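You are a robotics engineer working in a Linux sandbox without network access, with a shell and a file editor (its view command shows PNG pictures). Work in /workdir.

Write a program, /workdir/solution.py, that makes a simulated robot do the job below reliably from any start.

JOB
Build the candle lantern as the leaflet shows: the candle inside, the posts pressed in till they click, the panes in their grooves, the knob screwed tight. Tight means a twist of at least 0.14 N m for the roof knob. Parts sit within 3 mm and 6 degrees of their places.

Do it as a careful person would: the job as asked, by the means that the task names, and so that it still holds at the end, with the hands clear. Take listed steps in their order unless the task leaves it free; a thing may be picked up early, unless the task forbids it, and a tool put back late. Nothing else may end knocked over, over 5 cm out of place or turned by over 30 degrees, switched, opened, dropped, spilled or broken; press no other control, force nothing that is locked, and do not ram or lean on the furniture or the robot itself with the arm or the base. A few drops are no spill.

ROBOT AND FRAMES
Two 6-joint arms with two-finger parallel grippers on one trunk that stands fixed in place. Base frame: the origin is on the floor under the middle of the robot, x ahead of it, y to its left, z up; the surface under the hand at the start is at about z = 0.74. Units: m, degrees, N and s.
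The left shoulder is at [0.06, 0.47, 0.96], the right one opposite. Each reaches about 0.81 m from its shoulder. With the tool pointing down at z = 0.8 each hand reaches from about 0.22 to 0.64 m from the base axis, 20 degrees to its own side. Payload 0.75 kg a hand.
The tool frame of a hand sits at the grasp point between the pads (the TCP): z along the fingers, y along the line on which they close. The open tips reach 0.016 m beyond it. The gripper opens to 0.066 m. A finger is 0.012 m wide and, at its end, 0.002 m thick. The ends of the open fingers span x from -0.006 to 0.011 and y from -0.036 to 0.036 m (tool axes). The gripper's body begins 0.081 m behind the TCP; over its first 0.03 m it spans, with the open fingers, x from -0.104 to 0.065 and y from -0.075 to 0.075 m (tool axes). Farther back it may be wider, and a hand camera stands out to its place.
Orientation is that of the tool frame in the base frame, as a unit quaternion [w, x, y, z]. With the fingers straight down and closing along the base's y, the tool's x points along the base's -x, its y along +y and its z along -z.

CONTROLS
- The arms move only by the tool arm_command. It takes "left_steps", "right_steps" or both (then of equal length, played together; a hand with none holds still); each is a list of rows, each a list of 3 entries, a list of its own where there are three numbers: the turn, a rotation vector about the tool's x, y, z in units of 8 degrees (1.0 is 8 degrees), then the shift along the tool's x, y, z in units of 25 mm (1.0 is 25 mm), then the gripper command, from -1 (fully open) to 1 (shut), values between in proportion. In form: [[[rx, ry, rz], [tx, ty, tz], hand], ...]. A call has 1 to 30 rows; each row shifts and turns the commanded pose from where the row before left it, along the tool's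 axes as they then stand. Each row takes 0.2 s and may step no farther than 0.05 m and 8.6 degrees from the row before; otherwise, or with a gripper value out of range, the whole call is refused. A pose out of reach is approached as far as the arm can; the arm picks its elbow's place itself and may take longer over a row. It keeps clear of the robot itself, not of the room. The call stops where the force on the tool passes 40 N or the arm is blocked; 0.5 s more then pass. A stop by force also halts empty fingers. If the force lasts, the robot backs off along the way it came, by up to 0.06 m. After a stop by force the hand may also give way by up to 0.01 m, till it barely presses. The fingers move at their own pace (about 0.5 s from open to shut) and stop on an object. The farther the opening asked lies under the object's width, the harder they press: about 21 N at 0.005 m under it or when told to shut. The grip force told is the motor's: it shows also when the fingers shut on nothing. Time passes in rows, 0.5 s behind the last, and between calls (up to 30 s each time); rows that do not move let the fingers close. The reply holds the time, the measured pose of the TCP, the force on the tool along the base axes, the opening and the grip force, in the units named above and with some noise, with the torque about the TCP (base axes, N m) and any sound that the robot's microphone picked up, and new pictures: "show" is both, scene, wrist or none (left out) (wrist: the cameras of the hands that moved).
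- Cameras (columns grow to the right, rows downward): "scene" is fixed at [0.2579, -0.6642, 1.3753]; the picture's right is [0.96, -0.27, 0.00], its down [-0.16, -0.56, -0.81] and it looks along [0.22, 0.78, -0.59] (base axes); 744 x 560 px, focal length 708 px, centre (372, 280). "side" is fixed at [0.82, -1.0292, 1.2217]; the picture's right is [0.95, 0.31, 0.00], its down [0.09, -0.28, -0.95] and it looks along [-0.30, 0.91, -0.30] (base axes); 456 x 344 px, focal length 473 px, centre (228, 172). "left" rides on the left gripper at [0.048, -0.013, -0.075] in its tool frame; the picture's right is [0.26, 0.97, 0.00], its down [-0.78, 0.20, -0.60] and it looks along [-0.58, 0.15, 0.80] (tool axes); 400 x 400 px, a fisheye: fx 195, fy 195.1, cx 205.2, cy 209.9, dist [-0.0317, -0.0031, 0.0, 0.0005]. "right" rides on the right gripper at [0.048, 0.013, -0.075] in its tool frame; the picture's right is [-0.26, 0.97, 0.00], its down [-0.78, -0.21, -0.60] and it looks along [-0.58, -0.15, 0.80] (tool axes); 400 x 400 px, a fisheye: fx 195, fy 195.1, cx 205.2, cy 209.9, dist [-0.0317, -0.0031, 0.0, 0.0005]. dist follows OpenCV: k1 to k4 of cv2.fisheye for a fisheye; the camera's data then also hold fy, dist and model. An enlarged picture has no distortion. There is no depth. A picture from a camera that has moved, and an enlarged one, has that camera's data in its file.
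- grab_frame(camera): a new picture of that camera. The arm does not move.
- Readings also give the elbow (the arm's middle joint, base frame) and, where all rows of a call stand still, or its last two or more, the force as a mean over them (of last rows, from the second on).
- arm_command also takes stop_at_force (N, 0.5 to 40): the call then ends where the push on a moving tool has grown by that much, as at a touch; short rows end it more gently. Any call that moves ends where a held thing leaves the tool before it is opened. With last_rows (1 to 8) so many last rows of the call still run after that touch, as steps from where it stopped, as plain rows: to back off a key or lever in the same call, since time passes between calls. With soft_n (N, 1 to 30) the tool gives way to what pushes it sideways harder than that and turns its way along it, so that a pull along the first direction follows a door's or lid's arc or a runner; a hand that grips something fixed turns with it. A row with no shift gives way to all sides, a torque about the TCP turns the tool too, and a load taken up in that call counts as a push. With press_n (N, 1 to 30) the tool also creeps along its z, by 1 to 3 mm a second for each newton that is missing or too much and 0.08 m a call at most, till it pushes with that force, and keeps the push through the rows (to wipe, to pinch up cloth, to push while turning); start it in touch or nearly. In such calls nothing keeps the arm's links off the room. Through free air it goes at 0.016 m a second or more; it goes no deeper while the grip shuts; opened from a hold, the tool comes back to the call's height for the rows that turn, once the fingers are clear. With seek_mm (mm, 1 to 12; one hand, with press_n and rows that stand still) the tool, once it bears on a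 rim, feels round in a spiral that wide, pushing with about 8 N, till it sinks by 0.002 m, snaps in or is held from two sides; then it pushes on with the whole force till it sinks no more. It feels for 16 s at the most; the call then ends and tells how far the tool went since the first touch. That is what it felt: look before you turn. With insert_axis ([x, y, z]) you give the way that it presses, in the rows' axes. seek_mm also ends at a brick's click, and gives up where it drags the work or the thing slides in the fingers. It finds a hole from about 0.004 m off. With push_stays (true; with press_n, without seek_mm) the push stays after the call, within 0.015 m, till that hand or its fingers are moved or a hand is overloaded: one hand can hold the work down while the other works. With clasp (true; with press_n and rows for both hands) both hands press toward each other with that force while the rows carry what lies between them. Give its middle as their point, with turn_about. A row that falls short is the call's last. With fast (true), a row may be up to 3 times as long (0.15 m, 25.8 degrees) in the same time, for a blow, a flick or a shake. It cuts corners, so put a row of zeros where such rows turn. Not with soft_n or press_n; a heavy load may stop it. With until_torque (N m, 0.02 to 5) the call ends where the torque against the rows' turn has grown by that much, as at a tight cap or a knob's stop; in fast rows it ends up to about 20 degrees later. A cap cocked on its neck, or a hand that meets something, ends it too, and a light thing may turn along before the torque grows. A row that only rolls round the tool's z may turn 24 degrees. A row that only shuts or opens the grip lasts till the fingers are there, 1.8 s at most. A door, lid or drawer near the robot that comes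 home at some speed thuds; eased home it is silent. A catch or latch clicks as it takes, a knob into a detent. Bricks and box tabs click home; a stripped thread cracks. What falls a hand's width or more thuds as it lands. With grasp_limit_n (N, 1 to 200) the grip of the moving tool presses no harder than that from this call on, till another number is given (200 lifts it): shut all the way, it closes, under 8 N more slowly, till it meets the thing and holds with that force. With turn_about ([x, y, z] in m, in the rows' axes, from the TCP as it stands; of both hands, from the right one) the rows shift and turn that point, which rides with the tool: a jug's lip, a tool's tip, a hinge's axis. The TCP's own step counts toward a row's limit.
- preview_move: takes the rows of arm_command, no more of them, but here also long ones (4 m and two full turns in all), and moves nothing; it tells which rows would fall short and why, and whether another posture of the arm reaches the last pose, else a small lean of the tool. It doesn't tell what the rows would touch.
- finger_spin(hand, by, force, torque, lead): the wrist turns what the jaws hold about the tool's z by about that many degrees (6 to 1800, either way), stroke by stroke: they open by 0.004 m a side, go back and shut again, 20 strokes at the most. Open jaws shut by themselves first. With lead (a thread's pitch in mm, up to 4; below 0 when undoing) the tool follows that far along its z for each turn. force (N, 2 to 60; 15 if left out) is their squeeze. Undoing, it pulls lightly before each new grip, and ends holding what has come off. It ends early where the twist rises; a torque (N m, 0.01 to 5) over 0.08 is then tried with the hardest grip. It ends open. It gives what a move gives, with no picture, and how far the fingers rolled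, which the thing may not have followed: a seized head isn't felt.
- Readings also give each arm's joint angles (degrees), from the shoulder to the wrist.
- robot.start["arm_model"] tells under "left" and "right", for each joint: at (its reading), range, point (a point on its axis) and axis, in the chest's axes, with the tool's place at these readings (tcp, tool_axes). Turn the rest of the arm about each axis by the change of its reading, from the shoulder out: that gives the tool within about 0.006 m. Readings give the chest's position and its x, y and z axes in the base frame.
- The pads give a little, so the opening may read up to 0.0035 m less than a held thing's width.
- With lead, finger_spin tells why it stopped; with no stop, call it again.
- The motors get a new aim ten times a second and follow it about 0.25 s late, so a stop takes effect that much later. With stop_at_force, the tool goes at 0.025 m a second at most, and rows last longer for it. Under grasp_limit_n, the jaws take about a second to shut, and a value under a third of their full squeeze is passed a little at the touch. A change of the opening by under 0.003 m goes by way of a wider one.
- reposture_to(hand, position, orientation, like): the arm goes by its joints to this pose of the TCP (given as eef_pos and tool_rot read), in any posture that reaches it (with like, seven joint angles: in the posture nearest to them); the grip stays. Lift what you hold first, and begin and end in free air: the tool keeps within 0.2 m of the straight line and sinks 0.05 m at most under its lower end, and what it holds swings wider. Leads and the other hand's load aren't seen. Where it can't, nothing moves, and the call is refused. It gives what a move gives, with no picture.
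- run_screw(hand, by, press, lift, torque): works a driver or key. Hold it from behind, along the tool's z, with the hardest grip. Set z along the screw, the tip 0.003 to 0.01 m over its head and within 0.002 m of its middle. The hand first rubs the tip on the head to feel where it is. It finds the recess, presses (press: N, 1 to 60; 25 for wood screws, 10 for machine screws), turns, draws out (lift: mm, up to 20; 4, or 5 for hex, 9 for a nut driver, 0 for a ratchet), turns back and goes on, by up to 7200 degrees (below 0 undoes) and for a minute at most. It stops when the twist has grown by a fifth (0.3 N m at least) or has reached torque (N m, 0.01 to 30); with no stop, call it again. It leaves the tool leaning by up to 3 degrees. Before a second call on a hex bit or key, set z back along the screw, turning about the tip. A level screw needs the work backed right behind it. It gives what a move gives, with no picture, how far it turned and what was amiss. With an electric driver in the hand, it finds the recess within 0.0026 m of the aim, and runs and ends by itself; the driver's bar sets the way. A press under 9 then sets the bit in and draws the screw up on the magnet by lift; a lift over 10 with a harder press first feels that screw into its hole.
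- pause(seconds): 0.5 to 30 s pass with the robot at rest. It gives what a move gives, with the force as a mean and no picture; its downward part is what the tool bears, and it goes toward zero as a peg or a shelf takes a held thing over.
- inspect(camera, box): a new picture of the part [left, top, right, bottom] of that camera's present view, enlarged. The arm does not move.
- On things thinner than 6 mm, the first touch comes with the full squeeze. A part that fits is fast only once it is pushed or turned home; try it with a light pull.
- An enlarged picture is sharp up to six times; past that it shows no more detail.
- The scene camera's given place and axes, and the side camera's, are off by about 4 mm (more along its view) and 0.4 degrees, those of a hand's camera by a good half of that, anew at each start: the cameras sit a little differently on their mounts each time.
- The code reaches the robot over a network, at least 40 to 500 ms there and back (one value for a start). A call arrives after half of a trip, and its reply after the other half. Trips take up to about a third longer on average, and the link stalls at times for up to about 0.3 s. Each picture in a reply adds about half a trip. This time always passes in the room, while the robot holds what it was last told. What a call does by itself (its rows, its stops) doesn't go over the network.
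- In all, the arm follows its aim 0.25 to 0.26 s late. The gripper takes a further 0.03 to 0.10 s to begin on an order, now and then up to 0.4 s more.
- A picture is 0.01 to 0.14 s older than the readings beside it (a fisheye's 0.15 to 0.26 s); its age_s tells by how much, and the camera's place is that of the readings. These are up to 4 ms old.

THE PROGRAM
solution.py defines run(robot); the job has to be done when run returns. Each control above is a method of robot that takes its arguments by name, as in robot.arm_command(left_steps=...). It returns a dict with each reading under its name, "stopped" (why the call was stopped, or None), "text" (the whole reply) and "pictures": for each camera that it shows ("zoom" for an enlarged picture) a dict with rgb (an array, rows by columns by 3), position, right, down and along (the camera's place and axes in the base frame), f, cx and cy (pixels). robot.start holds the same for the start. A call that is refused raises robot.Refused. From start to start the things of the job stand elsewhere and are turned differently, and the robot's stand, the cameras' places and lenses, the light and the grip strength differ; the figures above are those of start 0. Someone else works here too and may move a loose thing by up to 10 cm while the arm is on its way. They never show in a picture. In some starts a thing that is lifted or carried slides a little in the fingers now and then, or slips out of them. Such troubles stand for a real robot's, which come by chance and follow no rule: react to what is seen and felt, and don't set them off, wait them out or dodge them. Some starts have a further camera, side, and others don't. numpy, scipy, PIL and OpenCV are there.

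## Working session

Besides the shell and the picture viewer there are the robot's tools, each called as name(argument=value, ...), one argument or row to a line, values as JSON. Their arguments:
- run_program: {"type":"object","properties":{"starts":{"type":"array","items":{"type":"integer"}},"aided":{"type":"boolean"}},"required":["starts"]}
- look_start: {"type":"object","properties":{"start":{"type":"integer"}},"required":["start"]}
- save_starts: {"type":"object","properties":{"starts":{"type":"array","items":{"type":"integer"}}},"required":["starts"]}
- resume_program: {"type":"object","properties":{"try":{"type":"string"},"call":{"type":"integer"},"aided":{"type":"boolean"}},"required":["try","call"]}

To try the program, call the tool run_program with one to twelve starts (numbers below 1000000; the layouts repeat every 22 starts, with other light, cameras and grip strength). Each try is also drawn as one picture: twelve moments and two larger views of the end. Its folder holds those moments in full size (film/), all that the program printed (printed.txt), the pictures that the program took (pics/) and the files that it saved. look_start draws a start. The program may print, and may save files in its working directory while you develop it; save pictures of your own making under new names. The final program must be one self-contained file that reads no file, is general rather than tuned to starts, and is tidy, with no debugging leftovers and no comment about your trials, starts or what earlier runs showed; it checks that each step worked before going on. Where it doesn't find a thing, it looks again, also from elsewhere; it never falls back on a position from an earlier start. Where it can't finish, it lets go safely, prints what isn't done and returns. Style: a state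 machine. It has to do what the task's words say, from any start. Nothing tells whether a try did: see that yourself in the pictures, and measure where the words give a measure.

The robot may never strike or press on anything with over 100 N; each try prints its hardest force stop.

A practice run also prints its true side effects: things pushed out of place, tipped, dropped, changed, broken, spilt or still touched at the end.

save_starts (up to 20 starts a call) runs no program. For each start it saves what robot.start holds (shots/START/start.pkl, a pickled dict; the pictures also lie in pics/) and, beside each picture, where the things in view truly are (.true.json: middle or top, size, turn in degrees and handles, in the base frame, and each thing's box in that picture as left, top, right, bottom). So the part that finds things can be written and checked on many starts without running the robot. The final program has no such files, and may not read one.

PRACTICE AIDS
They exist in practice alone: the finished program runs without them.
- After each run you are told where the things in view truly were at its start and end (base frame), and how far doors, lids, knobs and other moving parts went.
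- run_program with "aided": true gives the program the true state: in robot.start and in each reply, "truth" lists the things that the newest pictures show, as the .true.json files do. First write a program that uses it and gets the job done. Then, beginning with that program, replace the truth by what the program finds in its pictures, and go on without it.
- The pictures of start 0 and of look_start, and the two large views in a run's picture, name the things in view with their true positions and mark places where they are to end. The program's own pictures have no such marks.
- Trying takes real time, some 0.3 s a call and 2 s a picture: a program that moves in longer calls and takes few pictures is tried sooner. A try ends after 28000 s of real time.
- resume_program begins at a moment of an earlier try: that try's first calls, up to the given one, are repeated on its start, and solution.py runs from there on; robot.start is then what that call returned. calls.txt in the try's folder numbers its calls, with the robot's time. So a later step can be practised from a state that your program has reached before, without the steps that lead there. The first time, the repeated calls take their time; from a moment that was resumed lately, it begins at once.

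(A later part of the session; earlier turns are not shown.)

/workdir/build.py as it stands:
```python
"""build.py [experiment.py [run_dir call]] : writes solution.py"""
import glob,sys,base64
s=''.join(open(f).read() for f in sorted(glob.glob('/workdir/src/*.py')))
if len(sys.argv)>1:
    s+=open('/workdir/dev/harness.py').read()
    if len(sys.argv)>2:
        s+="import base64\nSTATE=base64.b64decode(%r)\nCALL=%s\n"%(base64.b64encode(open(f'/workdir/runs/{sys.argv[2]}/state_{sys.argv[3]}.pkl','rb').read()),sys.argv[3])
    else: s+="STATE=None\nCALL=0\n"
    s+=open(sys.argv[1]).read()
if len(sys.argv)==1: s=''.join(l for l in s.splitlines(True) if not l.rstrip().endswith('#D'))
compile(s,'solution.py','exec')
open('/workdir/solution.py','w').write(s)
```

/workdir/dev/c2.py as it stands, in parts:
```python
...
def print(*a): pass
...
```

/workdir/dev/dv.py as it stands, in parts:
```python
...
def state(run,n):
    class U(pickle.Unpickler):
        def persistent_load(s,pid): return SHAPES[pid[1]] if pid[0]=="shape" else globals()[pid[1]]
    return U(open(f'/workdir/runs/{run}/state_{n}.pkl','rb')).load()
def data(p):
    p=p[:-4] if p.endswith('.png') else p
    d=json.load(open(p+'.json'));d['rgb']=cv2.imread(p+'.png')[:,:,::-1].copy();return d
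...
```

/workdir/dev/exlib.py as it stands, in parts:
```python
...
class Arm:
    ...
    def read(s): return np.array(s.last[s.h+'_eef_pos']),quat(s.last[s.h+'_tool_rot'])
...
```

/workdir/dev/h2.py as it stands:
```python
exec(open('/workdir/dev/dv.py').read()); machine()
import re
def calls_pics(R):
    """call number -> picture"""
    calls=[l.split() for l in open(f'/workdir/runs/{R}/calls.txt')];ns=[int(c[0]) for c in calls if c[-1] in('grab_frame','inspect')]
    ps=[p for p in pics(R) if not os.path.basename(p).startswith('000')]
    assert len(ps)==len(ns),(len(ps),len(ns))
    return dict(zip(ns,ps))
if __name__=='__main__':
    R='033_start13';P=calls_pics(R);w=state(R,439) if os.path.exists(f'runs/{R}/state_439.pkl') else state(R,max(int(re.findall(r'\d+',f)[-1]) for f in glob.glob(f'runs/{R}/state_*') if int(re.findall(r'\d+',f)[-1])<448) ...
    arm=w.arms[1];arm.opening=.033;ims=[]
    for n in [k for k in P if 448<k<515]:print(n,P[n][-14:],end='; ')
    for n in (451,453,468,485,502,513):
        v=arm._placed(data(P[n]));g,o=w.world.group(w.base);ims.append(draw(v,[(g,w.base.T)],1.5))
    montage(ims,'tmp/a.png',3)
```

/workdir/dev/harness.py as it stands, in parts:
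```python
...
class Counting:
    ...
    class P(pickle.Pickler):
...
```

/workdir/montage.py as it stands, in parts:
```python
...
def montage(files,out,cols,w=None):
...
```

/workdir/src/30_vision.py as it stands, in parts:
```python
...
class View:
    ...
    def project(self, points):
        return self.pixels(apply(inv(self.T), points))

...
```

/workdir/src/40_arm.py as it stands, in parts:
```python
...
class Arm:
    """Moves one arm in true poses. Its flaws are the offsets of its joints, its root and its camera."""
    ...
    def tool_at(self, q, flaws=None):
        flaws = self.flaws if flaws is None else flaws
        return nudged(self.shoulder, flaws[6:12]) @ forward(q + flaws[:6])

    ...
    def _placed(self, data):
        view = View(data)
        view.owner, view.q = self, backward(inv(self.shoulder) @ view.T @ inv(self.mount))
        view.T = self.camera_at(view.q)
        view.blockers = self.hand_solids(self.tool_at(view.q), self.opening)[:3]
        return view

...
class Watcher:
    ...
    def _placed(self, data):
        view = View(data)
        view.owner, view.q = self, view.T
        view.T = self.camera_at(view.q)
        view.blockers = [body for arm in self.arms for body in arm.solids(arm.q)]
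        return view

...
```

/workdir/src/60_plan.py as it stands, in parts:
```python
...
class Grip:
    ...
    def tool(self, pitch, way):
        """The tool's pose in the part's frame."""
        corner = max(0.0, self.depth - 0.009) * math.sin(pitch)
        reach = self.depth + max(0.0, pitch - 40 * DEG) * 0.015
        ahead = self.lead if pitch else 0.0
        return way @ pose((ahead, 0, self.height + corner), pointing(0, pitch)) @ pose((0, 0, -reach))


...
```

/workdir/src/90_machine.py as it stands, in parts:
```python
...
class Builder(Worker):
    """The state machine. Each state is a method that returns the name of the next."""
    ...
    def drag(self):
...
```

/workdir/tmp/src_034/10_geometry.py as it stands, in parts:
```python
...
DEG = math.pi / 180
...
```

```bash
cd /workdir && ls runs/037_start80/state_* | tr '\n' ' '; cat dev/ed.py; grep -n "does not get to" -B6 runs/037_start73/log.txt | cut -c1-200; grep -n "not on its stud" -B40 -A25 runs/037_start72/log.txt | cut -c1-200
```

```text
runs/037_start80/state_118.pkl runs/037_start80/state_138.pkl runs/037_start80/state_193.pkl runs/037_start80/state_217.pkl runs/037_start80/state_244.pkl runs/037_start80/state_270.pkl runs/037_start80/state_285.pkl runs/037_start80/state_305.pkl runs/037_start80/state_347.pkl runs/037_start80/state_374.pkl runs/037_start80/state_404.pkl runs/037_start80/state_432.pkl runs/037_start80/state_456.pkl runs/037_start80/state_48.pkl runs/037_start80/state_483.pkl runs/037_start80/state_507.pkl runs/037_start80/state_609.pkl runs/037_start80/state_68.pkl runs/037_start80/state_93.pkl def sub(p,*pairs):
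    p='/workdir/'+p;s=open(p).read()
    for a,b in zip(pairs[::2],pairs[1::2]):
        assert a in s,(p,a)
        s=s.replace(a,b)
    open(p,'w').write(s)
def cut(p,a,b,new):
    p='/workdir/'+p;s=open(p).read();i=s.index(a);j=s.index(b,i) if b else len(s);open(p,'w').write(s[:i]+new+s[j:])
387-  seated 0.95 95 [-0.06  0.37 -0.13] [-0.53 -0.17 -0.03] match 0.54
388-== state 481 decide t=917.1 cpu=97
389--- fetch #482 t=917.1
390-  plan pane seat 0.27 left [630.2 196.7 827.9] yaw -72.9 lean [  5.8 -18.7] -> [351.4 24.3 845.9] yaw -14.7 lean [19. -5.]
391-  track pane rack 0.94 0.69 226 [-0.24 -1.33 -0.25] [-0.01 -0.01  0.12]
392-  other base 0.51 263
393:fetch: the hand does not get to the pane
407-  pinch knob miss [ 0.6 -1.4  3.4] opening 26.3
408-  hold 0.86 0.57 80 [-0.18 -0.62  0.51] [-0.01 -0.11  0.  ] 26.3
409--- carry #470 t=865.4
410--- align #472 t=877.0
411-  track base 0.89 0.61 216 [ 1.23 -0.39 -0.23] [-0.01 -0.   -0.26]
412-  hold 0.96 0.56 80 [-0.87  0.6   0.  ] [-0.01 -0.15 -0.  ] 26.3
413-  track base 0.88 0.64 179 [ 0.12 -0.27 -0.17] [-0.04 -0.02 -0.11]
414-  hold 0.91 0.54 79 [-0.54  0.4   0.13] [ 0.   -0.12 -0.  ] 26.3
415-  aligned 0.32 [-0.44  0.16  0.73] off [ 0.25  0.4  14.27] [ 0.08 -0.05  0.28]
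416--- insert #479 t=885.1
417-  lower 6.0 push 4: [-0.52 -0.53  6.26] [-0.04 -0.28 -0.09] [ 2.2 -2.9  0.5] 26.3
418--- screw #480 t=887.5
419-  stroke False q5 159 0.05 [-4.1  4.4  1. ] 26.3
420-  track base 0.89 0.66 205 [ 0.11  2.13 -0.12] [-0.04 -0.01 -0.34]
421-  knob 0.95 0.71 107 [-0.07 -0.06  5.48] [-0.09  0.12 -0.  ]
422-  centred [-0.3 -0.7  0.3]
423-  stroke False q5 160 0.02 [ 4.3 -5.1  6.7] 25.6
424-  track base 0.91 0.66 212 [ 0.67  0.32 -0.17] [-0.05 -0.    0.69]
425-  knob 0.89 0.68 107 [-0.1  -0.03  4.66] [-0.14  0.09  0.  ]
426-  centred [ 0.3  0.1 -0.2]
427-  stroke False q5 160 0.04 [-4.   3.1  1.7] 26.3
428-  track base 0.89 0.66 207 [-0.55 -0.35 -0.28] [-0.04 -0.01 -0.38]
429-  knob 0.91 0.7 107 [-0.14 -0.03  3.67] [-0.17  0.1   0.  ]
430-  centred [-0.6 -0.2  0.1]
431-  stroke False q5 159 0.02 [ 1.2 -0.5  5.3] 26.3
432-  track base 0.93 0.67 209 [ 0.02  0.25 -0.3 ] [-0.06 -0.    0.22]
433-  knob 0.97 0.69 107 [-0.16 -0.06  2.7 ] [-0.13  0.07 -0.  ]
434-  centred [-0.1  0.4 -0.3]
435-  stroke False q5 159 0.02 [ 3.  -3.5  6.4] 25.5
436-  track base 0.92 0.67 211 [ 0.12  0.17 -0.21] [-0.05 -0.01  0.18]
437-  knob 0.91 0.69 107 [-0.11 -0.11  1.84] [-0.09  0.11  0.  ]
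438-  centred [-0.1  0.5 -1.2]
439-  stroke False q5 159 0.02 [-1.1  1.   2.7] 26.2
440-  track base 0.91 0.67 212 [-0.45 -0.27 -0.37] [-0.05 -0.    0.35]
441-  knob 0.95 0.7 107 [-0.16 -0.02  0.89] [-0.1   0.09 -0.  ]
442-  centred [-0.2  0.5 -1.4]
443-   #533 arm_command: stopped in row 16 (left hand): the torque grew by the amount asked; the commanded pose is now the measured one
444-  stroke True q5 97 -0.18 [ 5.5 -6.5  3.7] 25.8
445-  track base 0.69 0.55 223 [-2.85 -2.37  0.34] [0.01 0.   3.49]
446-  knob 0.36 0.24 106 [-0.76  0.66  0.37] [-0.21 -0.22  0.  ]
447:screw: the knob is not on its stud
448-== state 537 recover t=1008.6 cpu=89
449-  !!TRUTH roof d=5 dz=0 tilt=5 at [0.434, 0.084, 0.907]; knob d=6 dz=2 tilt=5 at [0.434, 0.086, 0.942]
450-  review base 0.51 4455 [2.38 0.3  0.91] [-0.16 -0.08 -3.62]
451-  review post rack 0.77 260 [-0.68  1.28 -0.02] [-0.    0.04  0.37]
452-  review pane rack 0.6 1028 [ 0.82  0.67 -0.17] [ 0.04 -0.02 -0.07]
453-  search knob 0.35/0.31 [727.7 141.2 740.0] yaw 0.0 lean [-0.  0.]
454-  seek knob 0.47 356 [-2.63  5.28  0.77] [15.95  5.27 -0.36]
455-  seek knob 0.47 363 [-1.9   4.61  1.31] [14.71  2.57  0.12]
456-  find knob [(0.35, None), (0.6, 'roof'), (0.61, 'base')]
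457-  seek roof 0.7 1295 [-1.79 -0.46  4.18] [0.13 4.43 3.37]
458-audit: the roof is out of its seat
459-  search roof 0.29/0.26 [507.2 -352.3 740.0] yaw 4.7 lean [-0.  0.]
460-  seek roof 0.7 1295 [-1.79 -0.46  4.18] [0.13 4.43 3.37]
461-  find roof [(0.29, None), (0.7, 'base')]
462-== state 557 decide t=1050.6 cpu=99
463-  !!TRUTH roof d=2 dz=-4 tilt=5 at [0.434, 0.084, 0.907]; knob d=1 dz=-1 tilt=5 at [0.434, 0.086, 0.942]
464--- fetch #558 t=1050.6
465-  plan roof seat 1.0 left [432.3 85.2 929.0] yaw -155.9 lean [-1.3 -4.2] -> [431.2 83.1 925.0] yaw -153.4 lean [0. 0.]
466-  track base 0.9 0.68 339 [ 0.32  0.28 -0.31] [-0.02 -0.03  0.11]
467-  pinch roof miss [-0.1  0.7 -1. ] opening 32.9
468-  hold 0.73 0.52 210 [ 0.44 -0.46 -0.36] [-0.19 -0.25  0.23] 32.9
469-   slid? 0.73 0.53 [-0.79 -0.72 -0.31] [-0.26  0.93  0.31]
470--- carry #570 t=1084.6
471--- align #571 t=1090.5
472-  hold 0.73 0.54 207 [ 0.05 -0.44 -0.2 ] [-0.08 -0.03  0.23] 32.9
```

```bash
cd /workdir && for f in runs/03[3-7]*/log.txt; do echo "$(basename $(dirname $f)) $(grep -A2 'stroke True' $f | grep -E 'stroke|track|knob' | cut -c1-75 | tr -s ' ' | tr '\n' '|')"; grep tighten.idle $f | cut -c1-250; done; sed -n 472,520p runs/037_start72/log.txt | cut -c1-160
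```

```text
033_start10  stroke True q5 92 -0.16 [ 3.5 -3.6 1.2] 26.3| track base 0.94 0.67 199 [ 0.46 -0.41 0.04] [-0.04 0.01 3.2 ]| knob 0.92 0.7 104 [0.06 0.05 0.65] [ 0.11 0.13 -0. ]|
  tighten idle 0.033 [0.0, 0.02, 0.16, 0.2, 0.17, 0.2, 0.15, 0.15, 0.16, 0.1, 0.11, 0.09, 0.02, 0.08, 0.08, 0.01, 0.03, 0.06, 0.15, 0.23, 0.23]
033_start12  stroke True q5 86 -0.11 [ 3.7 -3.8 2.4] 25.4| track base 0.93 0.7 194 [ 0.32 0.1 -0.06] [-0.01 -0.01 2.35]| knob 0.94 0.67 105 [ 0.04 -0.07 0.9 ] [-0.14 -0.09 -0. ]|
  tighten idle 0.012 [0.0, 0.07, 0.1, 0.24, 0.22]
033_start13  stroke True q5 89 -0.05 [ 4.8 -5.1 2.6] 25.4| track base 0.9 0.72 195 [ 0.15 0.02 -0.18] [-0.01 -0.02 2.32]| knob 0.95 0.65 106 [ 0.09 -0.22 0.63] [-0.04 0.09 0. ]|
  tighten idle 0.032 [0.0, 0.16, 0.21, 0.28]
033_start16 
033_start4  stroke True q5 99 -0.12 [ 3.7 -5.6 3.7] 25.8| track base 0.95 0.68 193 [ 1.02 -1.75 0.02] [-0.02 0.01 1.7 ]| knob 0.96 0.66 105 [ 0.05 -0.06 0.46] [ 0.04 -0.11 0. ]|
  tighten idle -0.007 [0.0, 0.12, 0.18, 0.09, 0.03, 0.03, 0.03, 0.09, 0.13, 0.19, 0.2, 0.22]
033_start6  stroke True q5 87 -0.23 [-6.7 7.5 -0.9] 25.5| track base 0.91 0.67 221 [-0.81 -0.71 -0.03] [-0.04 -0.02 0.89]| knob 0.91 0.7 105 [ 0.08 -0.04 0.85] [-0.15 -0.01 0. ]|
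  tighten idle 0.017 [0.0, 0.11, 0.2, 0.23]
033_start7 
033_start9  stroke True q5 96 -0.22 [2.2 5. 2.1] 25.5| track base 0.93 0.65 211 [ 1.08 -0.25 0.1 ] [0.02 0.02 1.13]| knob 0.92 0.66 109 [-0.05 -0.09 0.85] [0.19 0. 0. ]|
  tighten idle 0.025 [0.0, 0.05, -0.01, -0.02, -0.05, -0.03, 0.09, 0.14, 0.23, 0.29]
034_start24 
034_start33  stroke True q5 84 -0.22 [-2.1 2.5 -0.2] 26.4| track base 0.9 0.67 185 [ 1.3 -0.78 -0.29] [-0.01 -0.02 1.19]| knob 0.88 0.63 100 [0.05 0.11 0.45] [-0.1 -0.17 -0. ]|
  tighten idle 0.038 [0.0, 0.04, 0.18, 0.21, 0.2]
034_start36  stroke True q5 92 -0.23 [ 4.8 -5.3 4.1] 25.5| track base 0.94 0.7 195 [ 0.05 0.69 -0.07] [-0.02 0.01 1.54]| knob 0.94 0.71 106 [0.05 0.1 0.13] [-0.01 -0.05 0. ]|
  tighten idle 0.038 [0.0, 0.06, 0.03, 0.04, 0.14, 0.17, 0.2, 0.24]
034_start38  stroke True q5 95 -0.12 [ 4.9 -7.2 4.6] 25.1| track base 0.52 0.62 216 [-0.42 0.26 0.68] [-0.1 -0. 0.82]| knob 0.66 0.4 86 [-0.1 0.03 2.69] [-0.14 -0.07 -0. ]| stroke True q5 -155 -0.16 [ 5.8 -7.8 3.2] 25.6| track base 0.93 0.7 188 [ 1.27 -1.52 0.07] [-0. 0.01 1.74]| knob 0.95 0.71 99 [-0.11 -0.01 0.38] [-0.05 -0.11 -0. ]|
  tighten idle 0.02 [0.0, 0.13, 0.16, 0.12, 0.13, 0.11, 0.14, 0.18, 0.2, 0.2]
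034_start39  stroke True q5 83 -0.01 [-2.9 4. -0.5] 26.1| track base 0.94 0.73 197 [ 0.43 -0.46 -0.11] [-0.01 0.02 1.72]| knob 0.93 0.72 104 [ 0.01 -0.09 0.4 ] [-0.03 -0.08 0. ]|
  tighten idle 0.022 [0.0, 0.09, 0.2, 0.24]
034_start40  stroke True q5 90 -0.11 [ 3.4 -4.1 1.4] 26.2| track base 0.93 0.75 221 [-0.27 -0.92 -0.01] [-0.03 -0. 1.31]| knob 0.93 0.68 99 [0.03 0.04 0.82] [ 0.01 -0.08 -0. ]|
  tighten idle 0.02 [0.0, 0.13, 0.25, 0.23]
034_start51  stroke True q5 84 -0.19 [ 2.4 -4.8 1. ] 25.9| track base 0.93 0.62 194 [ 0.23 -0.11 0.18] [-0.02 0.02 0.03]| knob 0.94 0.68 106 [ 0.08 -0.14 0.87] [ 0.12 -0.12 -0. ]|
  tighten idle 0.013 [0.0, 0.22, 0.29]
034_start63 
036_start24  stroke True q5 88 -0.22 [ 1. -0.7 -0.2] 26.3| track base 0.92 0.65 197 [-0.33 -0.54 -0.03] [0. 0.03 2.12]| knob 0.93 0.69 104 [0.02 0.11 0.51] [-0.01 -0.18 -0. ]|
  tighten idle -0.0 [0.0, 0.19, 0.19, 0.17, 0.15, 0.14, 0.14, 0.07, 0.09, 0.01, 0.02, 0.11, 0.14, 0.21, 0.24]
036_start63  stroke True q5 95 -0.13 [3.1 5.1 2.3] 25.7| track base 0.94 0.66 223 [-0.67 0.22 0.28] [0.01 0.03 0.55]| knob 0.98 0.66 106 [ 0.13 -0.28 0.73] [-0. 0.16 -0. ]|
  tighten idle 0.001 [0.0, 0.1, 0.09, 0.0, 0.04, 0.13, 0.2, 0.24]
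036_start66  stroke True q5 88 -0.21 [ 3.9 -3.3 3.4] 25.6| track base 0.93 0.7 196 [-1.08 -0.04 0.06] [-0.01 -0.01 1.41]| knob 0.9 0.67 104 [ 0.08 -0.04 1.08] [-0.15 -0.08 -0. ]|
  tighten idle 0.003 [0.0, 0.11, 0.29, 0.28]
036_start67  stroke True q5 84 -0.14 [ 4.2 -7.1 1.8] 25.7| track base 0.96 0.67 198 [ 0.24 -0.45 -0.26] [-0.01 -0.01 2.01]| knob 0.97 0.7 105 [ 0.12 0.17 -0.45] [-0.07 -0.04 -0. ]|
  tighten idle 0.015 [0.0, 0.18, 0.2, 0.23]
036_start69  stroke True q5 84 -0.09 [ 6. -7.1 4.3] 26.3| track base 0.96 0.7 199 [ 0.41 -0.52 -0.03] [0. 0.02 0.13]| knob 0.92 0.73 104 [-0.01 0.02 0.36] [ 0.01 -0.03 -0. ]|
  tighten idle 0.015 [0.0, 0.08, 0.19, 0.13, 0.16, 0.13, 0.0, 0.1, 0.13, 0.15, 0.19, 0.33]
036_start71 
036_start74  stroke True q5 90 -0.03 [ 4.8 -5.7 2.7] 26.0| track base 0.95 0.72 186 [-0.16 -1.14 -0.14] [-0.01 -0.01 0.8 ]| knob 0.93 0.66 105 [0.1 0.09 0.37] [ 0.09 -0.01 -0. ]|
  tighten idle 0.027 [0.0, 0.15, 0.24, 0.21]
036_start81  stroke True q5 86 -0.06 [-4.9 6.1 0.5] 25.9| track base 0.93 0.65 200 [-0.46 -0.33 0.12] [0.01 0.03 1.96]| knob 0.93 0.68 104 [-0.03 -0.01 0.85] [-0.02 0.16 -0. ]|
  tighten idle 0.017 [0.0, 0.15, 0.22, 0.2]
037_start70  stroke True q5 94 -0.13 [-3.8 5.8 0.7] 26.4| track base 0.93 0.67 191 [-0.33 -0.14 0.01] [-0.01 0.01 2.38]| knob 0.96 0.66 99 [ 0.01 -0.05 0.66] [-0.13 -0.04 -0. ]|
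  tighten idle 0.013 [0.0, 0.14, 0.15, 0.24, 0.22]
037_start71  stroke True q5 87 -0.12 [ 3.4 -3.1 1.4] 26.0| track base 0.89 0.66 222 [ 0.57 -0.2 0.01] [ 0.01 -0.03 1.16]| knob 0.84 0.72 104 [ 0.24 -0.03 0.47] [-0.02 0.06 -0. ]|
  tighten idle 0.023 [0.0, -0.0, 0.18, 0.26]
037_start72  stroke True q5 97 -0.18 [ 5.5 -6.5 3.7] 25.8| track base 0.69 0.55 223 [-2.85 -2.37 0.34] [0.01 0. 3.49]| knob 0.36 0.24 106 [-0.76 0.66 0.37] [-0.21 -0.22 0. ]| stroke True q5 -5 -0.21 [ 2.6 -3.3 5.4] 25.4| track base 0.93 0.68 214 [-2.04 -2.33 -0.14] [-0.05 -0. 0.01]| knob 0.92 0.74 98 [-0.06 0.13 0.7 ] [-0.13 0.04 -0. ]|
  tighten idle -0.0 [0.0, 0.16, 0.19, 0.17, 0.18, 0.05, 0.09, 0.04, 0.06, 0.07, 0.11, 0.14, 0.19, 0.2, 0.18, 0.24]
037_start73  stroke True q5 83 -0.22 [ 0. -0.2 1.5] 26.7| track base 0.95 0.67 198 [0.13 0.32 0.24] [-0.01 0.01 0.28]| knob 0.97 0.69 104 [ 0.09 -0.1 0.77] [ 0.02 -0.08 -0. ]|
  tighten idle 0.003 [0.0, 0.12, 0.15, 0.16, 0.16, 0.13, 0.12, 0.15, 0.11, 0.09, 0.05, 0.05, 0.17, 0.2, 0.21]
037_start75  stroke True q5 87 -0.15 [-0.2 0.1 -0.2] 26.2| track base 0.92 0.64 224 [ 0.28 -0.55 -0.01] [0.02 0.01 0.15]| knob 0.94 0.69 104 [-0.01 0.2 0.03] [ 0.04 -0.1 -0. ]|
  tighten idle 0.002 [0.0, 0.18, 0.24]
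037_start76 
037_start77  stroke True q5 93 -0.16 [-6.2 6.7 0.3] 26.0| track base 0.91 0.67 189 [ 0.34 0.08 -0.22] [-0.01 -0.02 0.61]| knob 0.92 0.6 99 [0.11 0.15 0.82] [-0.07 -0.16 -0. ]|
  tighten idle 0.035 [0.0, 0.04, 0.02, 0.01, 0.1, 0.12, 0.18, 0.19, 0.17, 0.22, 0.23]
037_start78  stroke True q5 89 -0.08 [ 4.2 -3.9 2.9] 25.9| track base 0.9 0.71 199 [ 1.63 -1.46 -0.28] [-0.02 -0.02 -0.17]| knob 0.86 0.72 98 [ 0.02 -0.02 0.6 ] [-0.09 0.07 -0. ]|
  tighten idle 0.008 [0.0, 0.16, 0.19, 0.23]
037_start79  stroke True q5 87 -0.19 [ 5. -6.2 3. ] 25.5| track base 0.92 0.71 196 [ 1.19 -1.07 -0.1 ] [-0.01 -0.01 -0.51]| knob 0.93 0.71 98 [ 0.04 -0.16 0.49] [0.02 0.04 0. ]|
  tighten idle 0.026 [0.0, 0.1, 0.23, 0.27]
037_start80  stroke True q5 94 -0.19 [ 4. -6.1 2.2] 25.6| track base 0.95 0.67 188 [ 0.83 -0.74 -0.18] [-0.03 -0.01 1.38]| knob 0.94 0.65 100 [-0.05 0.13 0.04] [ 0.02 -0.19 0. ]|
  tighten idle 0.01 [0.0, 0.09, 0.02, 0.01, 0.08, 0.17, 0.2, 0.18, 0.19, 0.2, 0.24]
037_start82  stroke True q5 93 -0.12 [ 3.4 -6. 3.2] 25.6| track base 0.94 0.68 223 [0.82 0.26 0.03] [0.02 0.01 2.51]| knob 0.93 0.67 106 [ 0.05 -0.01 -0.03] [-0.05 -0.11 0. ]|
  tighten idle -0.001 [0.0, 0.09, 0.09, 0.13, 0.12, 0.13, 0.15, 0.18, 0.25]
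037_start83  stroke True q5 82 -0.16 [-5.5 6. -0.9] 26.1| track base 0.92 0.71 194 [0.63 0.94 0.03] [-0. 0. 1.26]| knob 0.92 0.66 94 [-0.04 -0.04 0.65] [-0.16 -0.03 0. ]|
  tighten idle 0.023 [0.0, 0.08, 0.09, 0.11, 0.16, 0.15, 0.15, 0.02, 0.02, -0.0, 0.12, 0.16, 0.17, 0.18, 0.23]
  hold 0.73 0.54 207 [ 0.05 -0.44 -0.2 ] [-0.08 -0.03  0.23] 32.9
   slid? 0.72 0.54 [ 0.3  -0.41 -0.23] [-0.08 -0.28  0.22]
  hold 0.77 0.59 174 [ 0.02 -0.78  0.01] [-0.25  0.09  0.25] 32.9
   slid? 0.76 0.59 [-0.74 -0.83 -0.04] [-0.21  0.82  0.28]
  aligned 0.2 [-0.58 -0.23  0.28] off [ 0.39 -0.49 12.72] [-0.11 -0.16  0.01]
-- insert #581 t=1106.3
  lower 0.0 push None: [ 0.27  0.41 -0.1 ] [-0.05  0.07 -0.14] [ 3.7 -4.4 -1.5] 32.9
  lower 0.0 push 7: [ 0.25  0.47 -0.48] [ 0.11 -0.21  0.12] [-3.   3.3  4.7] 32.9
-- release #583 t=1110.8
  seated 0.95 241 [ 0.05 -0.23 -1.24] [-0.42  0.24  0.1 ] match 0.66
== state 587 decide t=1115.7 cpu=105
  !!TRUTH knob d=3 dz=-4 tilt=0 at [0.433, 0.084, 0.938]
-- fetch #588 t=1115.7
  plan knob seat 0.73 left [432.8 87.7 952.8] yaw -179.5 lean [-1.1 -3.5] -> [431.0 83.5 948.5] yaw -135.0 lean [0. 0.]
  track base 0.84 0.58 362 [ 0.55  1.17 -0.16] [-0.04 -0.02  0.03]
  pinch knob miss [-0.1  0.5 -0.7] opening 26.3
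-- screw #595 t=1127.4
   #598 arm_command: stopped in row 2 (left hand): the torque grew by the amount asked; the commanded pose is now the measured one
  stroke True q5 -5 -0.21 [ 2.6 -3.3  5.4] 25.4
  track base 0.93 0.68 214 [-2.04 -2.33 -0.14] [-0.05 -0.    0.01]
  knob 0.92 0.74 98 [-0.06  0.13  0.7 ] [-0.13  0.04 -0.  ]
  centred [-0.9 -0.7  0.5]
-- tighten #605 t=1141.2
  tighten idle -0.0 [0.0, 0.16, 0.19, 0.17, 0.18, 0.05, 0.09, 0.04, 0.06, 0.07, 0.11, 0.14, 0.19, 0.2, 0.18, 0.24]
== state 630 decide t=1177.0 cpu=106
-- inspect #631 t=1177.0
  review base 0.56 4680 [ 0.94  0.84 -0.53] [ 0.02 -0.1  -0.79]
  review post rack 0.77 258 [ 0.01  0.05 -0.  ] [-0.    0.04 -0.05]
  review pane rack 0.61 1027 [-0.13 -0.1  -0.27] [ 0.05 -0.03 -0.08]
  seek roof 0.69 1325 [-0.34 -0.21 -0.38] [-0.25  0.04 -1.44]
-- clear #647 t=1213.6
-- report #653 t=1228.7
The lantern is built.
END filled 13 calls 654 t 1228.7 cpu 106
```

```bash
cd /workdir && cat > dev/y3.py <<'EOF'
_follow = Arm.follow
def follow(self, path, free=True, **k):
    q0 = self.q.copy(); s0, d0 = self.friction.sag.copy(), self.friction.drag.copy()
    _follow(self, path, free=free, **k)
    f = lambda a: np.round(a / DEG, 2)
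    print("    F", self.name, free, len(path), "want", f(path[-1] - q0), "miss", f(self.q - path[-1]), "sag", f(s0), "drag", f(d0), "dz %.1f" % ((self.tool[2, 3] - self.tool_at(path[-1])[2, 3]) * 1000), "q", np.round(self.q / DEG), self.force)
Arm.follow = follow
_decide = Builder.decide
_n = [0]
def decide(self):
    _n[0] += 1
    return _decide(self) if _n[0] < 3 else None
Builder.decide = decide
EOF
python3 build.py dev/y3.py 037_start80 285
```

```text
(no output)
```

resume_program(
  try="037_start80",
  call=285,
  aided=true,
)

```text
start 80: the program ran to its end; ended at 674 s after 57 calls; force stops 0; side effects: none; picture: runs/038_start80/film.png
truly, at the start (base frame, m): lantern base middle [0.484, 0.031, 0.752], turned -77.0 degrees; candle socket middle [0.296, -0.21, 0.748], turned -68.0 degrees; red pillar candle middle [0.326, 0.07, 0.771], turned -125.0 degrees; amber glass pane middle [0.527, 0.183, 0.796], turned -78.0 degrees; amber glass pane middle [0.568, 0.192, 0.796], turned -78.0 degrees; amber glass pane middle [0.608, 0.2, 0.796], turned -78.0 degrees; amber glass pane middle [0.644, 0.208, 0.796], turned -78.0 degrees; top frame middle [0.439, -0.159, 0.746], turned -96.0 degrees; lantern roof middle [0.601, -0.168, 0.772], turned 175.0 degrees; lantern post middle [0.342, 0.221, 0.809], turned -54.0 degrees; lantern post middle [0.377, 0.172, 0.809], turned -54.0 degrees; lantern post middle [0.39, 0.256, 0.809], turned -54.0 degrees; lantern post middle [0.425, 0.208, 0.809], turned -54.0 degrees; roof knob middle [0.662, 0.094, 0.751], turned -39.0 degrees; post rack middle [0.383, 0.214, 0.75], turned -54.0 degrees; pane rack middle [0.587, 0.196, 0.752], turned -78.0 degrees
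truly, at the end (base frame, m): lantern base middle [0.345, 0.042, 0.752], turned -92.0 degrees; candle socket middle [0.344, 0.041, 0.768], turned -151.0 degrees; red pillar candle middle [0.344, 0.04, 0.794], turned -153.0 degrees; amber glass pane middle [0.343, -0.002, 0.814], turned -1.0 degrees; amber glass pane middle [0.388, 0.041, 0.814], turned -92.0 degrees; amber glass pane middle [0.589, 0.201, 0.796], turned -70.0 degrees; amber glass pane middle [0.626, 0.214, 0.796], turned -70.0 degrees; top frame middle [0.439, -0.159, 0.746], turned -96.0 degrees; lantern roof middle [0.601, -0.168, 0.772], turned 175.0 degrees; lantern post middle [0.388, -0.004, 0.814], turned -92.0 degrees; lantern post middle [0.39, 0.084, 0.814], turned -2.0 degrees; lantern post middle [0.3, -0.001, 0.814], turned -91.0 degrees; lantern post middle [0.302, 0.087, 0.814], turned -92.0 degrees; roof knob middle [0.662, 0.094, 0.751], turned -39.0 degrees; post rack middle [0.38, 0.217, 0.75], turned -55.0 degrees; pane rack middle [0.572, 0.195, 0.752], turned -70.0 degrees
END filled 8 calls 342 t 673.5 cpu 3
```

```bash
cd /workdir && grep -E "^--|  F|aligned|lower|pinch" runs/038_start80/log.txt | tr -s ' ' | cut -c1-230 | head -60
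```

```text
-- fetch #286 t=584.3
 F left True 5 want [-0.06 0.99 0.02 0.09 -0.29 1.11] miss [ 0.02 0.23 -0.33 -0.03 0.09 -0.16] sag [-0.07 1.26 -0.23 0.08 0.45 -0.25] drag [0.15 0.9 0.29 0.08 0.18 0.1 ] dz -0.5 q [-32. -34. 44. -2. 82. 41.] [-6. 4. -2.9]
 F left True 2 want [-0.03 0.49 1.32 0.03 -1.79 -0.08] miss [ 0.02 -0.01 0.19 0.07 -0.32 0.14] sag [-0.05 1.39 -0.38 0.05 0.41 -0.37] drag [0.15 0.89 0.29 0.09 0.18 0.11] dz -0.9 q [-32. -33. 45. -2. 80. 41.] [ 7.3 -4.9 0. ]
 F left True 7 want [-0.03 3.23 3.38 -0.07 -6.47 -0.14] miss [ 0.04 -0.14 0.35 -0.1 -0.11 0.14] sag [-0.03 1.42 -0.34 0.1 0.29 -0.3 ] drag [0.15 0.89 0.29 0.09 0.18 0.11] dz -0.4 q [-32. -30. 49. -2. 74. 41.] [-5.9 2.4 -1.8]
 F left True 1 want [-0.04 0.14 -0.35 0.1 0.11 -0.14] miss [ 0.05 -0.11 0.14 -0.12 -0.16 0.15] sag [-0.02 1.39 -0.2 0.06 0.3 -0.25] drag [0.15 0.9 0.28 0.09 0.18 0.12] dz 0.3 q [-32. -30. 49. -2. 74. 41.] [-1.6 0.4 -1.8]
 pinch pane miss [-0.1 0. -0.3] opening 2.0
 F left False 6 want [ 0. -2.12 -1.92 0. 4.04 -0.01] miss [ 0.07 -0.02 0.3 0.06 -0.05 0.07] sag [-0.01 1.35 -0.17 0.02 0.26 -0.2 ] drag [0.15 0.9 0.27 0.09 0.18 0.12] dz -1.4 q [-32. -32. 47. -2. 78. 41.] [11. -5.8 -1.8]
-- carry #294 t=597.0
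 F left True 34 want [-24.86 3.06 -29.65 -2.53 28.46 -93.82] miss [ 0.05 0.3 -0.24 0.12 0.12 -0.08] sag [-0.01 1.35 -0.17 0.02 0.26 -0.2 ] drag [0.15 0.9 0.27 0.09 0.18 0.12] dz -1.7 q [-56. -29. 17. -5. 106. -53.] [ 6.8 -10.7 2.2
-- align #296 t=606.3
 F left True 3 want [ -0.91 -4.46 12.67 2.53 -10.57 -0.4 ] miss [-0.01 0.08 0.09 0.04 -0.13 0.36] sag [ 0.04 1.52 -0.17 0.13 0.24 -0.26] drag [0.15 0.89 0.27 0.09 0.18 0.12] dz -1.3 q [-57. -34. 30. -2. 96. -53.] [ 9.3 -14.4 1.8]
 aligned 0.21 [-0.04 0.22 -1.05] off [ -0.05 0.22 109.05] [ 0.02 0.03 -0.38]
-- insert #301 t=609.1
 F left False 7 want [ 0.02 -0.24 3.9 -0.01 -3.62 -0.37] miss [-0.04 -0.34 0.32 0.08 0.07 0.03] sag [ 0.03 1.59 -0.14 0.17 0.17 -0.02] drag [0.15 0.93 0.27 0.09 0.18 0.13] dz 1.7 q [-57. -34. 34. -2. 92. -53.] [-3.8 4.7 -4.4]
 lower 91.0 push None: [ 0.69 -1.05 92.66] [-0.08 0.04 -0.07] [-3.8 4.7 -4.4] 2.0
 F left False 7 want [-0. 1.12 5.93 0.01 -7.06 -0.16] miss [ 0.06 -0.14 0.07 -0.09 -0.01 0.03] sag [ 0.03 1.59 -0.14 0.17 0.17 -0.02] drag [0.15 0.93 0.27 0.09 0.18 0.13] dz 1.0 q [-57. -33. 40. -2. 85. -53.] [ 3.6 -7.1 -0.2]
 lower 51.0 push None: [-0.12 -0.05 52. ] [ 0.12 -0.03 0.04] [ 3.6 -7.1 -0.2] 2.0
 F left False 9 want [-0.06 2.64 4.74 0.09 -7.3 -0.05] miss [ 0.05 -0.16 -0.4 -0.07 0.57 0.19] sag [ 0.03 1.59 -0.14 0.17 0.17 -0.02] drag [0.15 0.93 0.27 0.09 0.18 0.13] dz 3.5 q [-57. -31. 44. -2. 78. -53.] [ 4.1 -5.7 1. ]
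 lower 2.0 push None: [-0.29 0.05 5.54] [ 0.03 -0.06 -0.12] [ 4.1 -5.7 1. ] 2.0
 F left False 2 want [-0.05 0.29 0.54 0.07 -0.84 -0.19] miss [ 0.08 0.13 -0.21 -0.1 0.25 0.25] sag [ 0.03 1.59 -0.14 0.17 0.17 -0.02] drag [0.15 0.93 0.27 0.09 0.18 0.13] dz -0.2 q [-57. -30. 45. -2. 78. -53.] [-3.9 6.2 -2.1]
 lower 0.0 push None: [-0.01 -0.49 -0.18] [-0.09 -0.18 -0.15] [-3.9 6.2 -2.1] 2.0
 F left False 1 want [-0.08 -0.13 0.21 0.1 -0.25 -0.25] miss [ 0.04 -0.07 0.14 -0.01 0.03 0.09] sag [ 0.03 1.59 -0.14 0.17 0.17 -0.02] drag [0.15 0.93 0.27 0.09 0.18 0.13] dz -0.1 q [-57. -30. 45. -2. 77. -53.] [ 7. -9.9 -2.9]
 lower 0.0 push 5: [ 0.15 -0.85 -0.07] [-0.08 -0.07 -0.04] [ 7. -9.9 -2.9] 2.0
-- release #308 t=622.4
 F left False 8 want [-0. -3.23 -7.62 -0. 10.85 0.02] miss [-0.02 -0.06 0.13 -0.1 -0.1 -0.21] sag [ 0.03 1.59 -0.14 0.17 0.17 -0.02] drag [0.15 0.93 0.27 0.09 0.18 0.13] dz -0.0 q [-57. -34. 38. -2. 88. -53.] [ 8.1 -12.2 1.2]
-- fetch #313 t=627.7
 F left True 17 want [28.76 7.86 -9.47 -0.08 1.52 97.5 ] miss [-0.02 -0.51 0.01 -0.17 0.18 -0.02] sag [ 0.03 1.59 -0.14 0.17 0.17 -0.02] drag [0.15 0.93 0.27 0.09 0.18 0.13] dz 5.1 q [-29. -26. 28. -3. 90. 44.] [ 7.8 -4.1 2. ]
 F left True 3 want [-0.02 0.78 1.76 0.17 -2.22 0.03] miss [ 0.01 0.26 -0.54 -0.02 0.29 -0.04] sag [ 0.01 1.11 -0.18 0.02 0.37 -0.04] drag [0.16 0.94 0.28 0.09 0.18 0.14] dz 0.2 q [-29. -25. 30. -2. 88. 44.] [-11.2 6.6 -2.1]
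 F left True 7 want [-0.02 2.12 5.39 0.01 -7.51 0.05] miss [ 0.04 0.52 -0.62 0. 0.45 0.11] sag [ 0.02 1.19 -0.37 0.01 0.44 -0.06] drag [0.16 0.94 0.28 0.09 0.18 0.13] dz -2.0 q [-29. -23. 34. -2. 81. 44.] [-8.5 4.7 -1. ]
 F left True 1 want [-0.04 -0.52 0.62 -0. -0.45 -0.11] miss [ 0.01 -0.06 -0.08 -0.07 0.03 -0.06] sag [ 0.04 1.44 -0.54 0.02 0.57 0. ] drag [0.16 0.92 0.28 0.09 0.18 0.13] dz 1.0 q [-29. -23. 35. -2. 80. 44.] [-8.5 4.6 -0.9]
 pinch pane miss [-0.3 0.3 -1. ] opening 1.8
 F left False 6 want [ 0. -1.62 -2.65 0. 4.27 -0.01] miss [-0.06 0.5 -0.41 -0.04 0.27 -0.07] sag [ 0.04 1.41 -0.57 -0.01 0.57 -0.02] drag [0.16 0.88 0.28 0.09 0.18 0.13] dz -2.8 q [-29. -24. 32. -2. 85. 44.] [ 7.5 -4.5 -1.2]
-- carry #321 t=643.2
 F left True 17 want [-22.81 -10.79 -3.74 0.5 14.39 -1.13] miss [-0.28 0.37 -0.6 0.08 0.34 -0.23] sag [ 0.04 1.41 -0.57 -0.01 0.57 -0.02] drag [0.16 0.88 0.28 0.09 0.18 0.13] dz -0.4 q [-52. -35. 27. -2. 100. 43.] [-5.1 5.5 -5.2]
-- align #322 t=648.1
 F left True 4 want [ 0.5 -1.07 6.65 -0.56 -5.53 0.42] miss [-0.01 0.14 0.42 0.24 -0.4 0.09] sag [-0.17 1.54 -0.73 -0. 0.61 -0.18] drag [0.15 0.89 0.28 0.09 0.18 0.12] dz -3.6 q [-51. -36. 34. -2. 94. 43.] [ 10.1 -12.7 2.2]
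 F left True 1 want [ 0.01 -0.14 -0.42 -0.24 0.4 -0.09] miss [ 0.01 -0.1 -0.02 -0.09 0.02 -0.08] sag [-0.17 1.76 -0.56 0.15 0.44 -0.12] drag [0.15 0.9 0.28 0.11 0.18 0.12] dz 1.0 q [-51. -36. 34. -3. 94. 43.] [ 4.3 -5.7 0. ]
 F left True 1 want [-0.04 0.07 0.42 0.1 -0.38 0.06] miss [ 0.08 -0.24 0.27 0.13 -0.13 0.01] sag [-0.17 1.72 -0.58 0.11 0.46 -0.15] drag [0.14 0.9 0.24 0.1 0.17 0.11] dz 0.9 q [-51. -36. 35. -2. 94. 43.] [ 7.3 -9. 2. ]
 F left True 1 want [-0.08 0.24 -0.27 -0.13 0.13 -0.01] miss [ 0.02 -0.19 0.25 -0.1 -0.17 -0.05] sag [-0.13 1.63 -0.53 0.17 0.44 -0.15] drag [0.16 0.94 0.24 0.08 0.18 0.11] dz 0.5 q [-51. -36. 35. -3. 94. 43.] [ 1.4 -1.9 -1.2]
 aligned 0.24 [ 0.26 0.16 -0.51] off [ -0.17 0.25 108.51] [0. 0.15 0.07]
-- insert #330 t=655.7
 F left False 6 want [-0.02 0.17 3.03 0.1 -3.09 0.06] miss [ 0.05 -0.07 -0.01 0.02 -0.03 -0.05] sag [-0.13 1.59 -0.49 0.14 0.42 -0.17] drag [0.15 0.95 0.23 0.07 0.17 0.11] dz 0.7 q [-51. -36. 38. -2. 91. 43.] [ 5. -5.5 0.7]
 lower 91.0 push None: [ 0.13 -0.6 91.73] [-0.08 0.07 0.1 ] [ 5. -5.5 0.7] 1.8
 F left False 7 want [-0.06 0.87 6.18 0.05 -7.09 0.04] miss [ 0.07 0.09 -0.27 -0.07 0.22 0.03] sag [-0.13 1.59 -0.49 0.14 0.42 -0.17] drag [0.15 0.95 0.23 0.07 0.17 0.11] dz 0.6 q [-51. -35. 44. -2. 84. 43.] [ 1.4 -2.2 -1.2]
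 lower 51.0 push None: [ 0.07 -0.4 51.57] [0.08 0.01 0.05] [ 1.4 -2.2 -1.2] 1.8
 F left False 9 want [-0.07 2.59 4.83 0.06 -7.47 -0.02] miss [ 0.01 -0.32 0.61 0.1 -0.23 -0.01] sag [-0.13 1.59 -0.49 0.14 0.42 -0.17] drag [0.15 0.95 0.23 0.07 0.17 0.11] dz 0.0 q [-51. -33. 49. -2. 76. 43.] [ 1.8 -2.7 -1.9]
 lower 2.0 push None: [1.61 0.56 2.04] [-0.04 -0.11 -0.01] [ 1.8 -2.7 -1.9] 1.8
 F left False 1 want [-0.01 0.46 -0.47 -0.1 -0.04 0.01] miss [ 0.04 -0.5 0.53 -0. -0.09 0.05] sag [-0.13 1.59 -0.49 0.14 0.42 -0.17] drag [0.15 0.95 0.23 0.07 0.17 0.11] dz 2.1 q [-51. -33. 49. -2. 76. 43.] [-2.5 2.3 -1.8]
 lower 0.0 push None: [1.11 0.46 2.13] [-0.04 0.05 -0.01] [-2.5 2.3 -1.8] 1.8
 F left False 1 want [-0.04 0.5 -0.53 0. 0.09 -0.05] miss [-0.01 -0.02 0.24 0.09 0.06 -0.02] sag [-0.13 1.59 -0.49 0.14 0.42 -0.17] drag [0.15 0.95 0.23 0.07 0.17 0.11] dz -1.0 q [-51. -32. 49. -2. 76. 43.] [-6.1 8.3 3.2]
 lower 0.0 push 5: [ 1.53 0.87 -0.99] [ 0.12 -0.27 -0.01] [-6.1 8.3 3.2] 1.8
-- release #337 t=668.4
 F left False 7 want [ 0. -3.53 -7.03 -0. 10.56 0. ] miss [-0.04 -0.5 0.45 0.08 -0.07 -0.3 ] sag [-0.13 1.59 -0.49 0.14 0.42 -0.17] drag [0.15 0.95 0.23 0.07 0.17 0.11] dz 2.4 q [-51. -36. 42. -2. 86. 43.] [-4.5 6.7 -2.3]
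```

```bash
cd /workdir && cat > dev/k1.py <<'EOF'
__name__='x';exec(open('/workdir/dev/h2.py').read())
R='037_start76';P=calls_pics(R)
print([(n,P[n][-14:]) for n in P if 530<n<700])
w=state(R,559);ims=[]
for n,pt in ((562,(0.347,-0.241,0.753)),(579,(0.295,-0.017,0.753)),(667,(0.286,-0.025,0.754)),(693,(0.286,-0.025,0.754))):
    n=min((k for k in P if k>=n and 'scene' not in P[k] and 'zoom' not in P[k]));arm=w.arms[0 if 'left' in P[n] else 1];v=arm._placed(data(P[n]));u=v.project(np.array(pt)).astype(int);print(n,u)
    im=v.rgb[max(0,u[1]-50):u[1]+50,max(0,u[0]-50):u[0]+50,::-1];ims.append(cv2.resize(im,(400,400),interpolation=cv2.INTER_CUBIC))
montage(ims,'tmp/a.png',4)
EOF
python3 dev/k1.py
```

```text
[(531, '/569_right.png'), (532, '/570_scene.png'), (534, '/572_right.png'), (540, '/578_scene.png'), (545, '/583_scene.png'), (546, 's/584_zoom.png'), (548, 's/586_left.png'), (550, 's/588_left.png'), (552, 's/590_left.png'), (555, '/593_right.png'), (557, '/595_right.png'), (559, '/597_right.png'), (560, '/598_scene.png'), (562, '/600_right.png'), (567, '/605_right.png'), (570, '/608_right.png'), (576, '/614_right.png'), (577, '/615_scene.png'), (582, 's/620_left.png'), (589, 's/627_left.png'), (591, 's/629_left.png'), (592, '/630_scene.png'), (596, '/634_scene.png'), (597, 's/635_zoom.png'), (600, '/638_right.png'), (602, '/640_right.png'), (604, '/642_right.png'), (609, 's/647_left.png'), (610, '/648_scene.png'), (614, '/652_scene.png'), (615, 's/653_zoom.png'), (617, '/655_right.png'), (619, '/657_right.png'), (621, '/659_right.png'), (625, 's/663_left.png'), (626, '/664_scene.png'), (630, '/668_scene.png'), (631, 's/669_zoom.png'), (634, '/672_right.png'), (636, '/674_right.png'), (638, '/676_right.png'), (642, 's/680_left.png'), (643, '/681_scene.png'), (648,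 '/686_scene.png'), (649, 's/687_zoom.png'), (651, 's/689_left.png'), (653, 's/691_left.png'), (655, 's/693_left.png'), (659, '/697_right.png'), (661, '/699_right.png'), (663, '/701_right.png'), (664, '/702_scene.png'), (668, 's/706_left.png'), (669, '/707_scene.png'), (674, '/712_scene.png'), (675, 's/713_zoom.png'), (677, 's/715_left.png'), (679, 's/717_left.png'), (681, 's/719_left.png'), (684, '/722_right.png'), (686, '/724_right.png'), (688, '/726_right.png'), (689, '/727_scene.png'), (694, 's/732_left.png'), (699, '/737_scene.png')]
562 [194 150]
582 [224 164]
668 [198 149]
694 [201 158]
```

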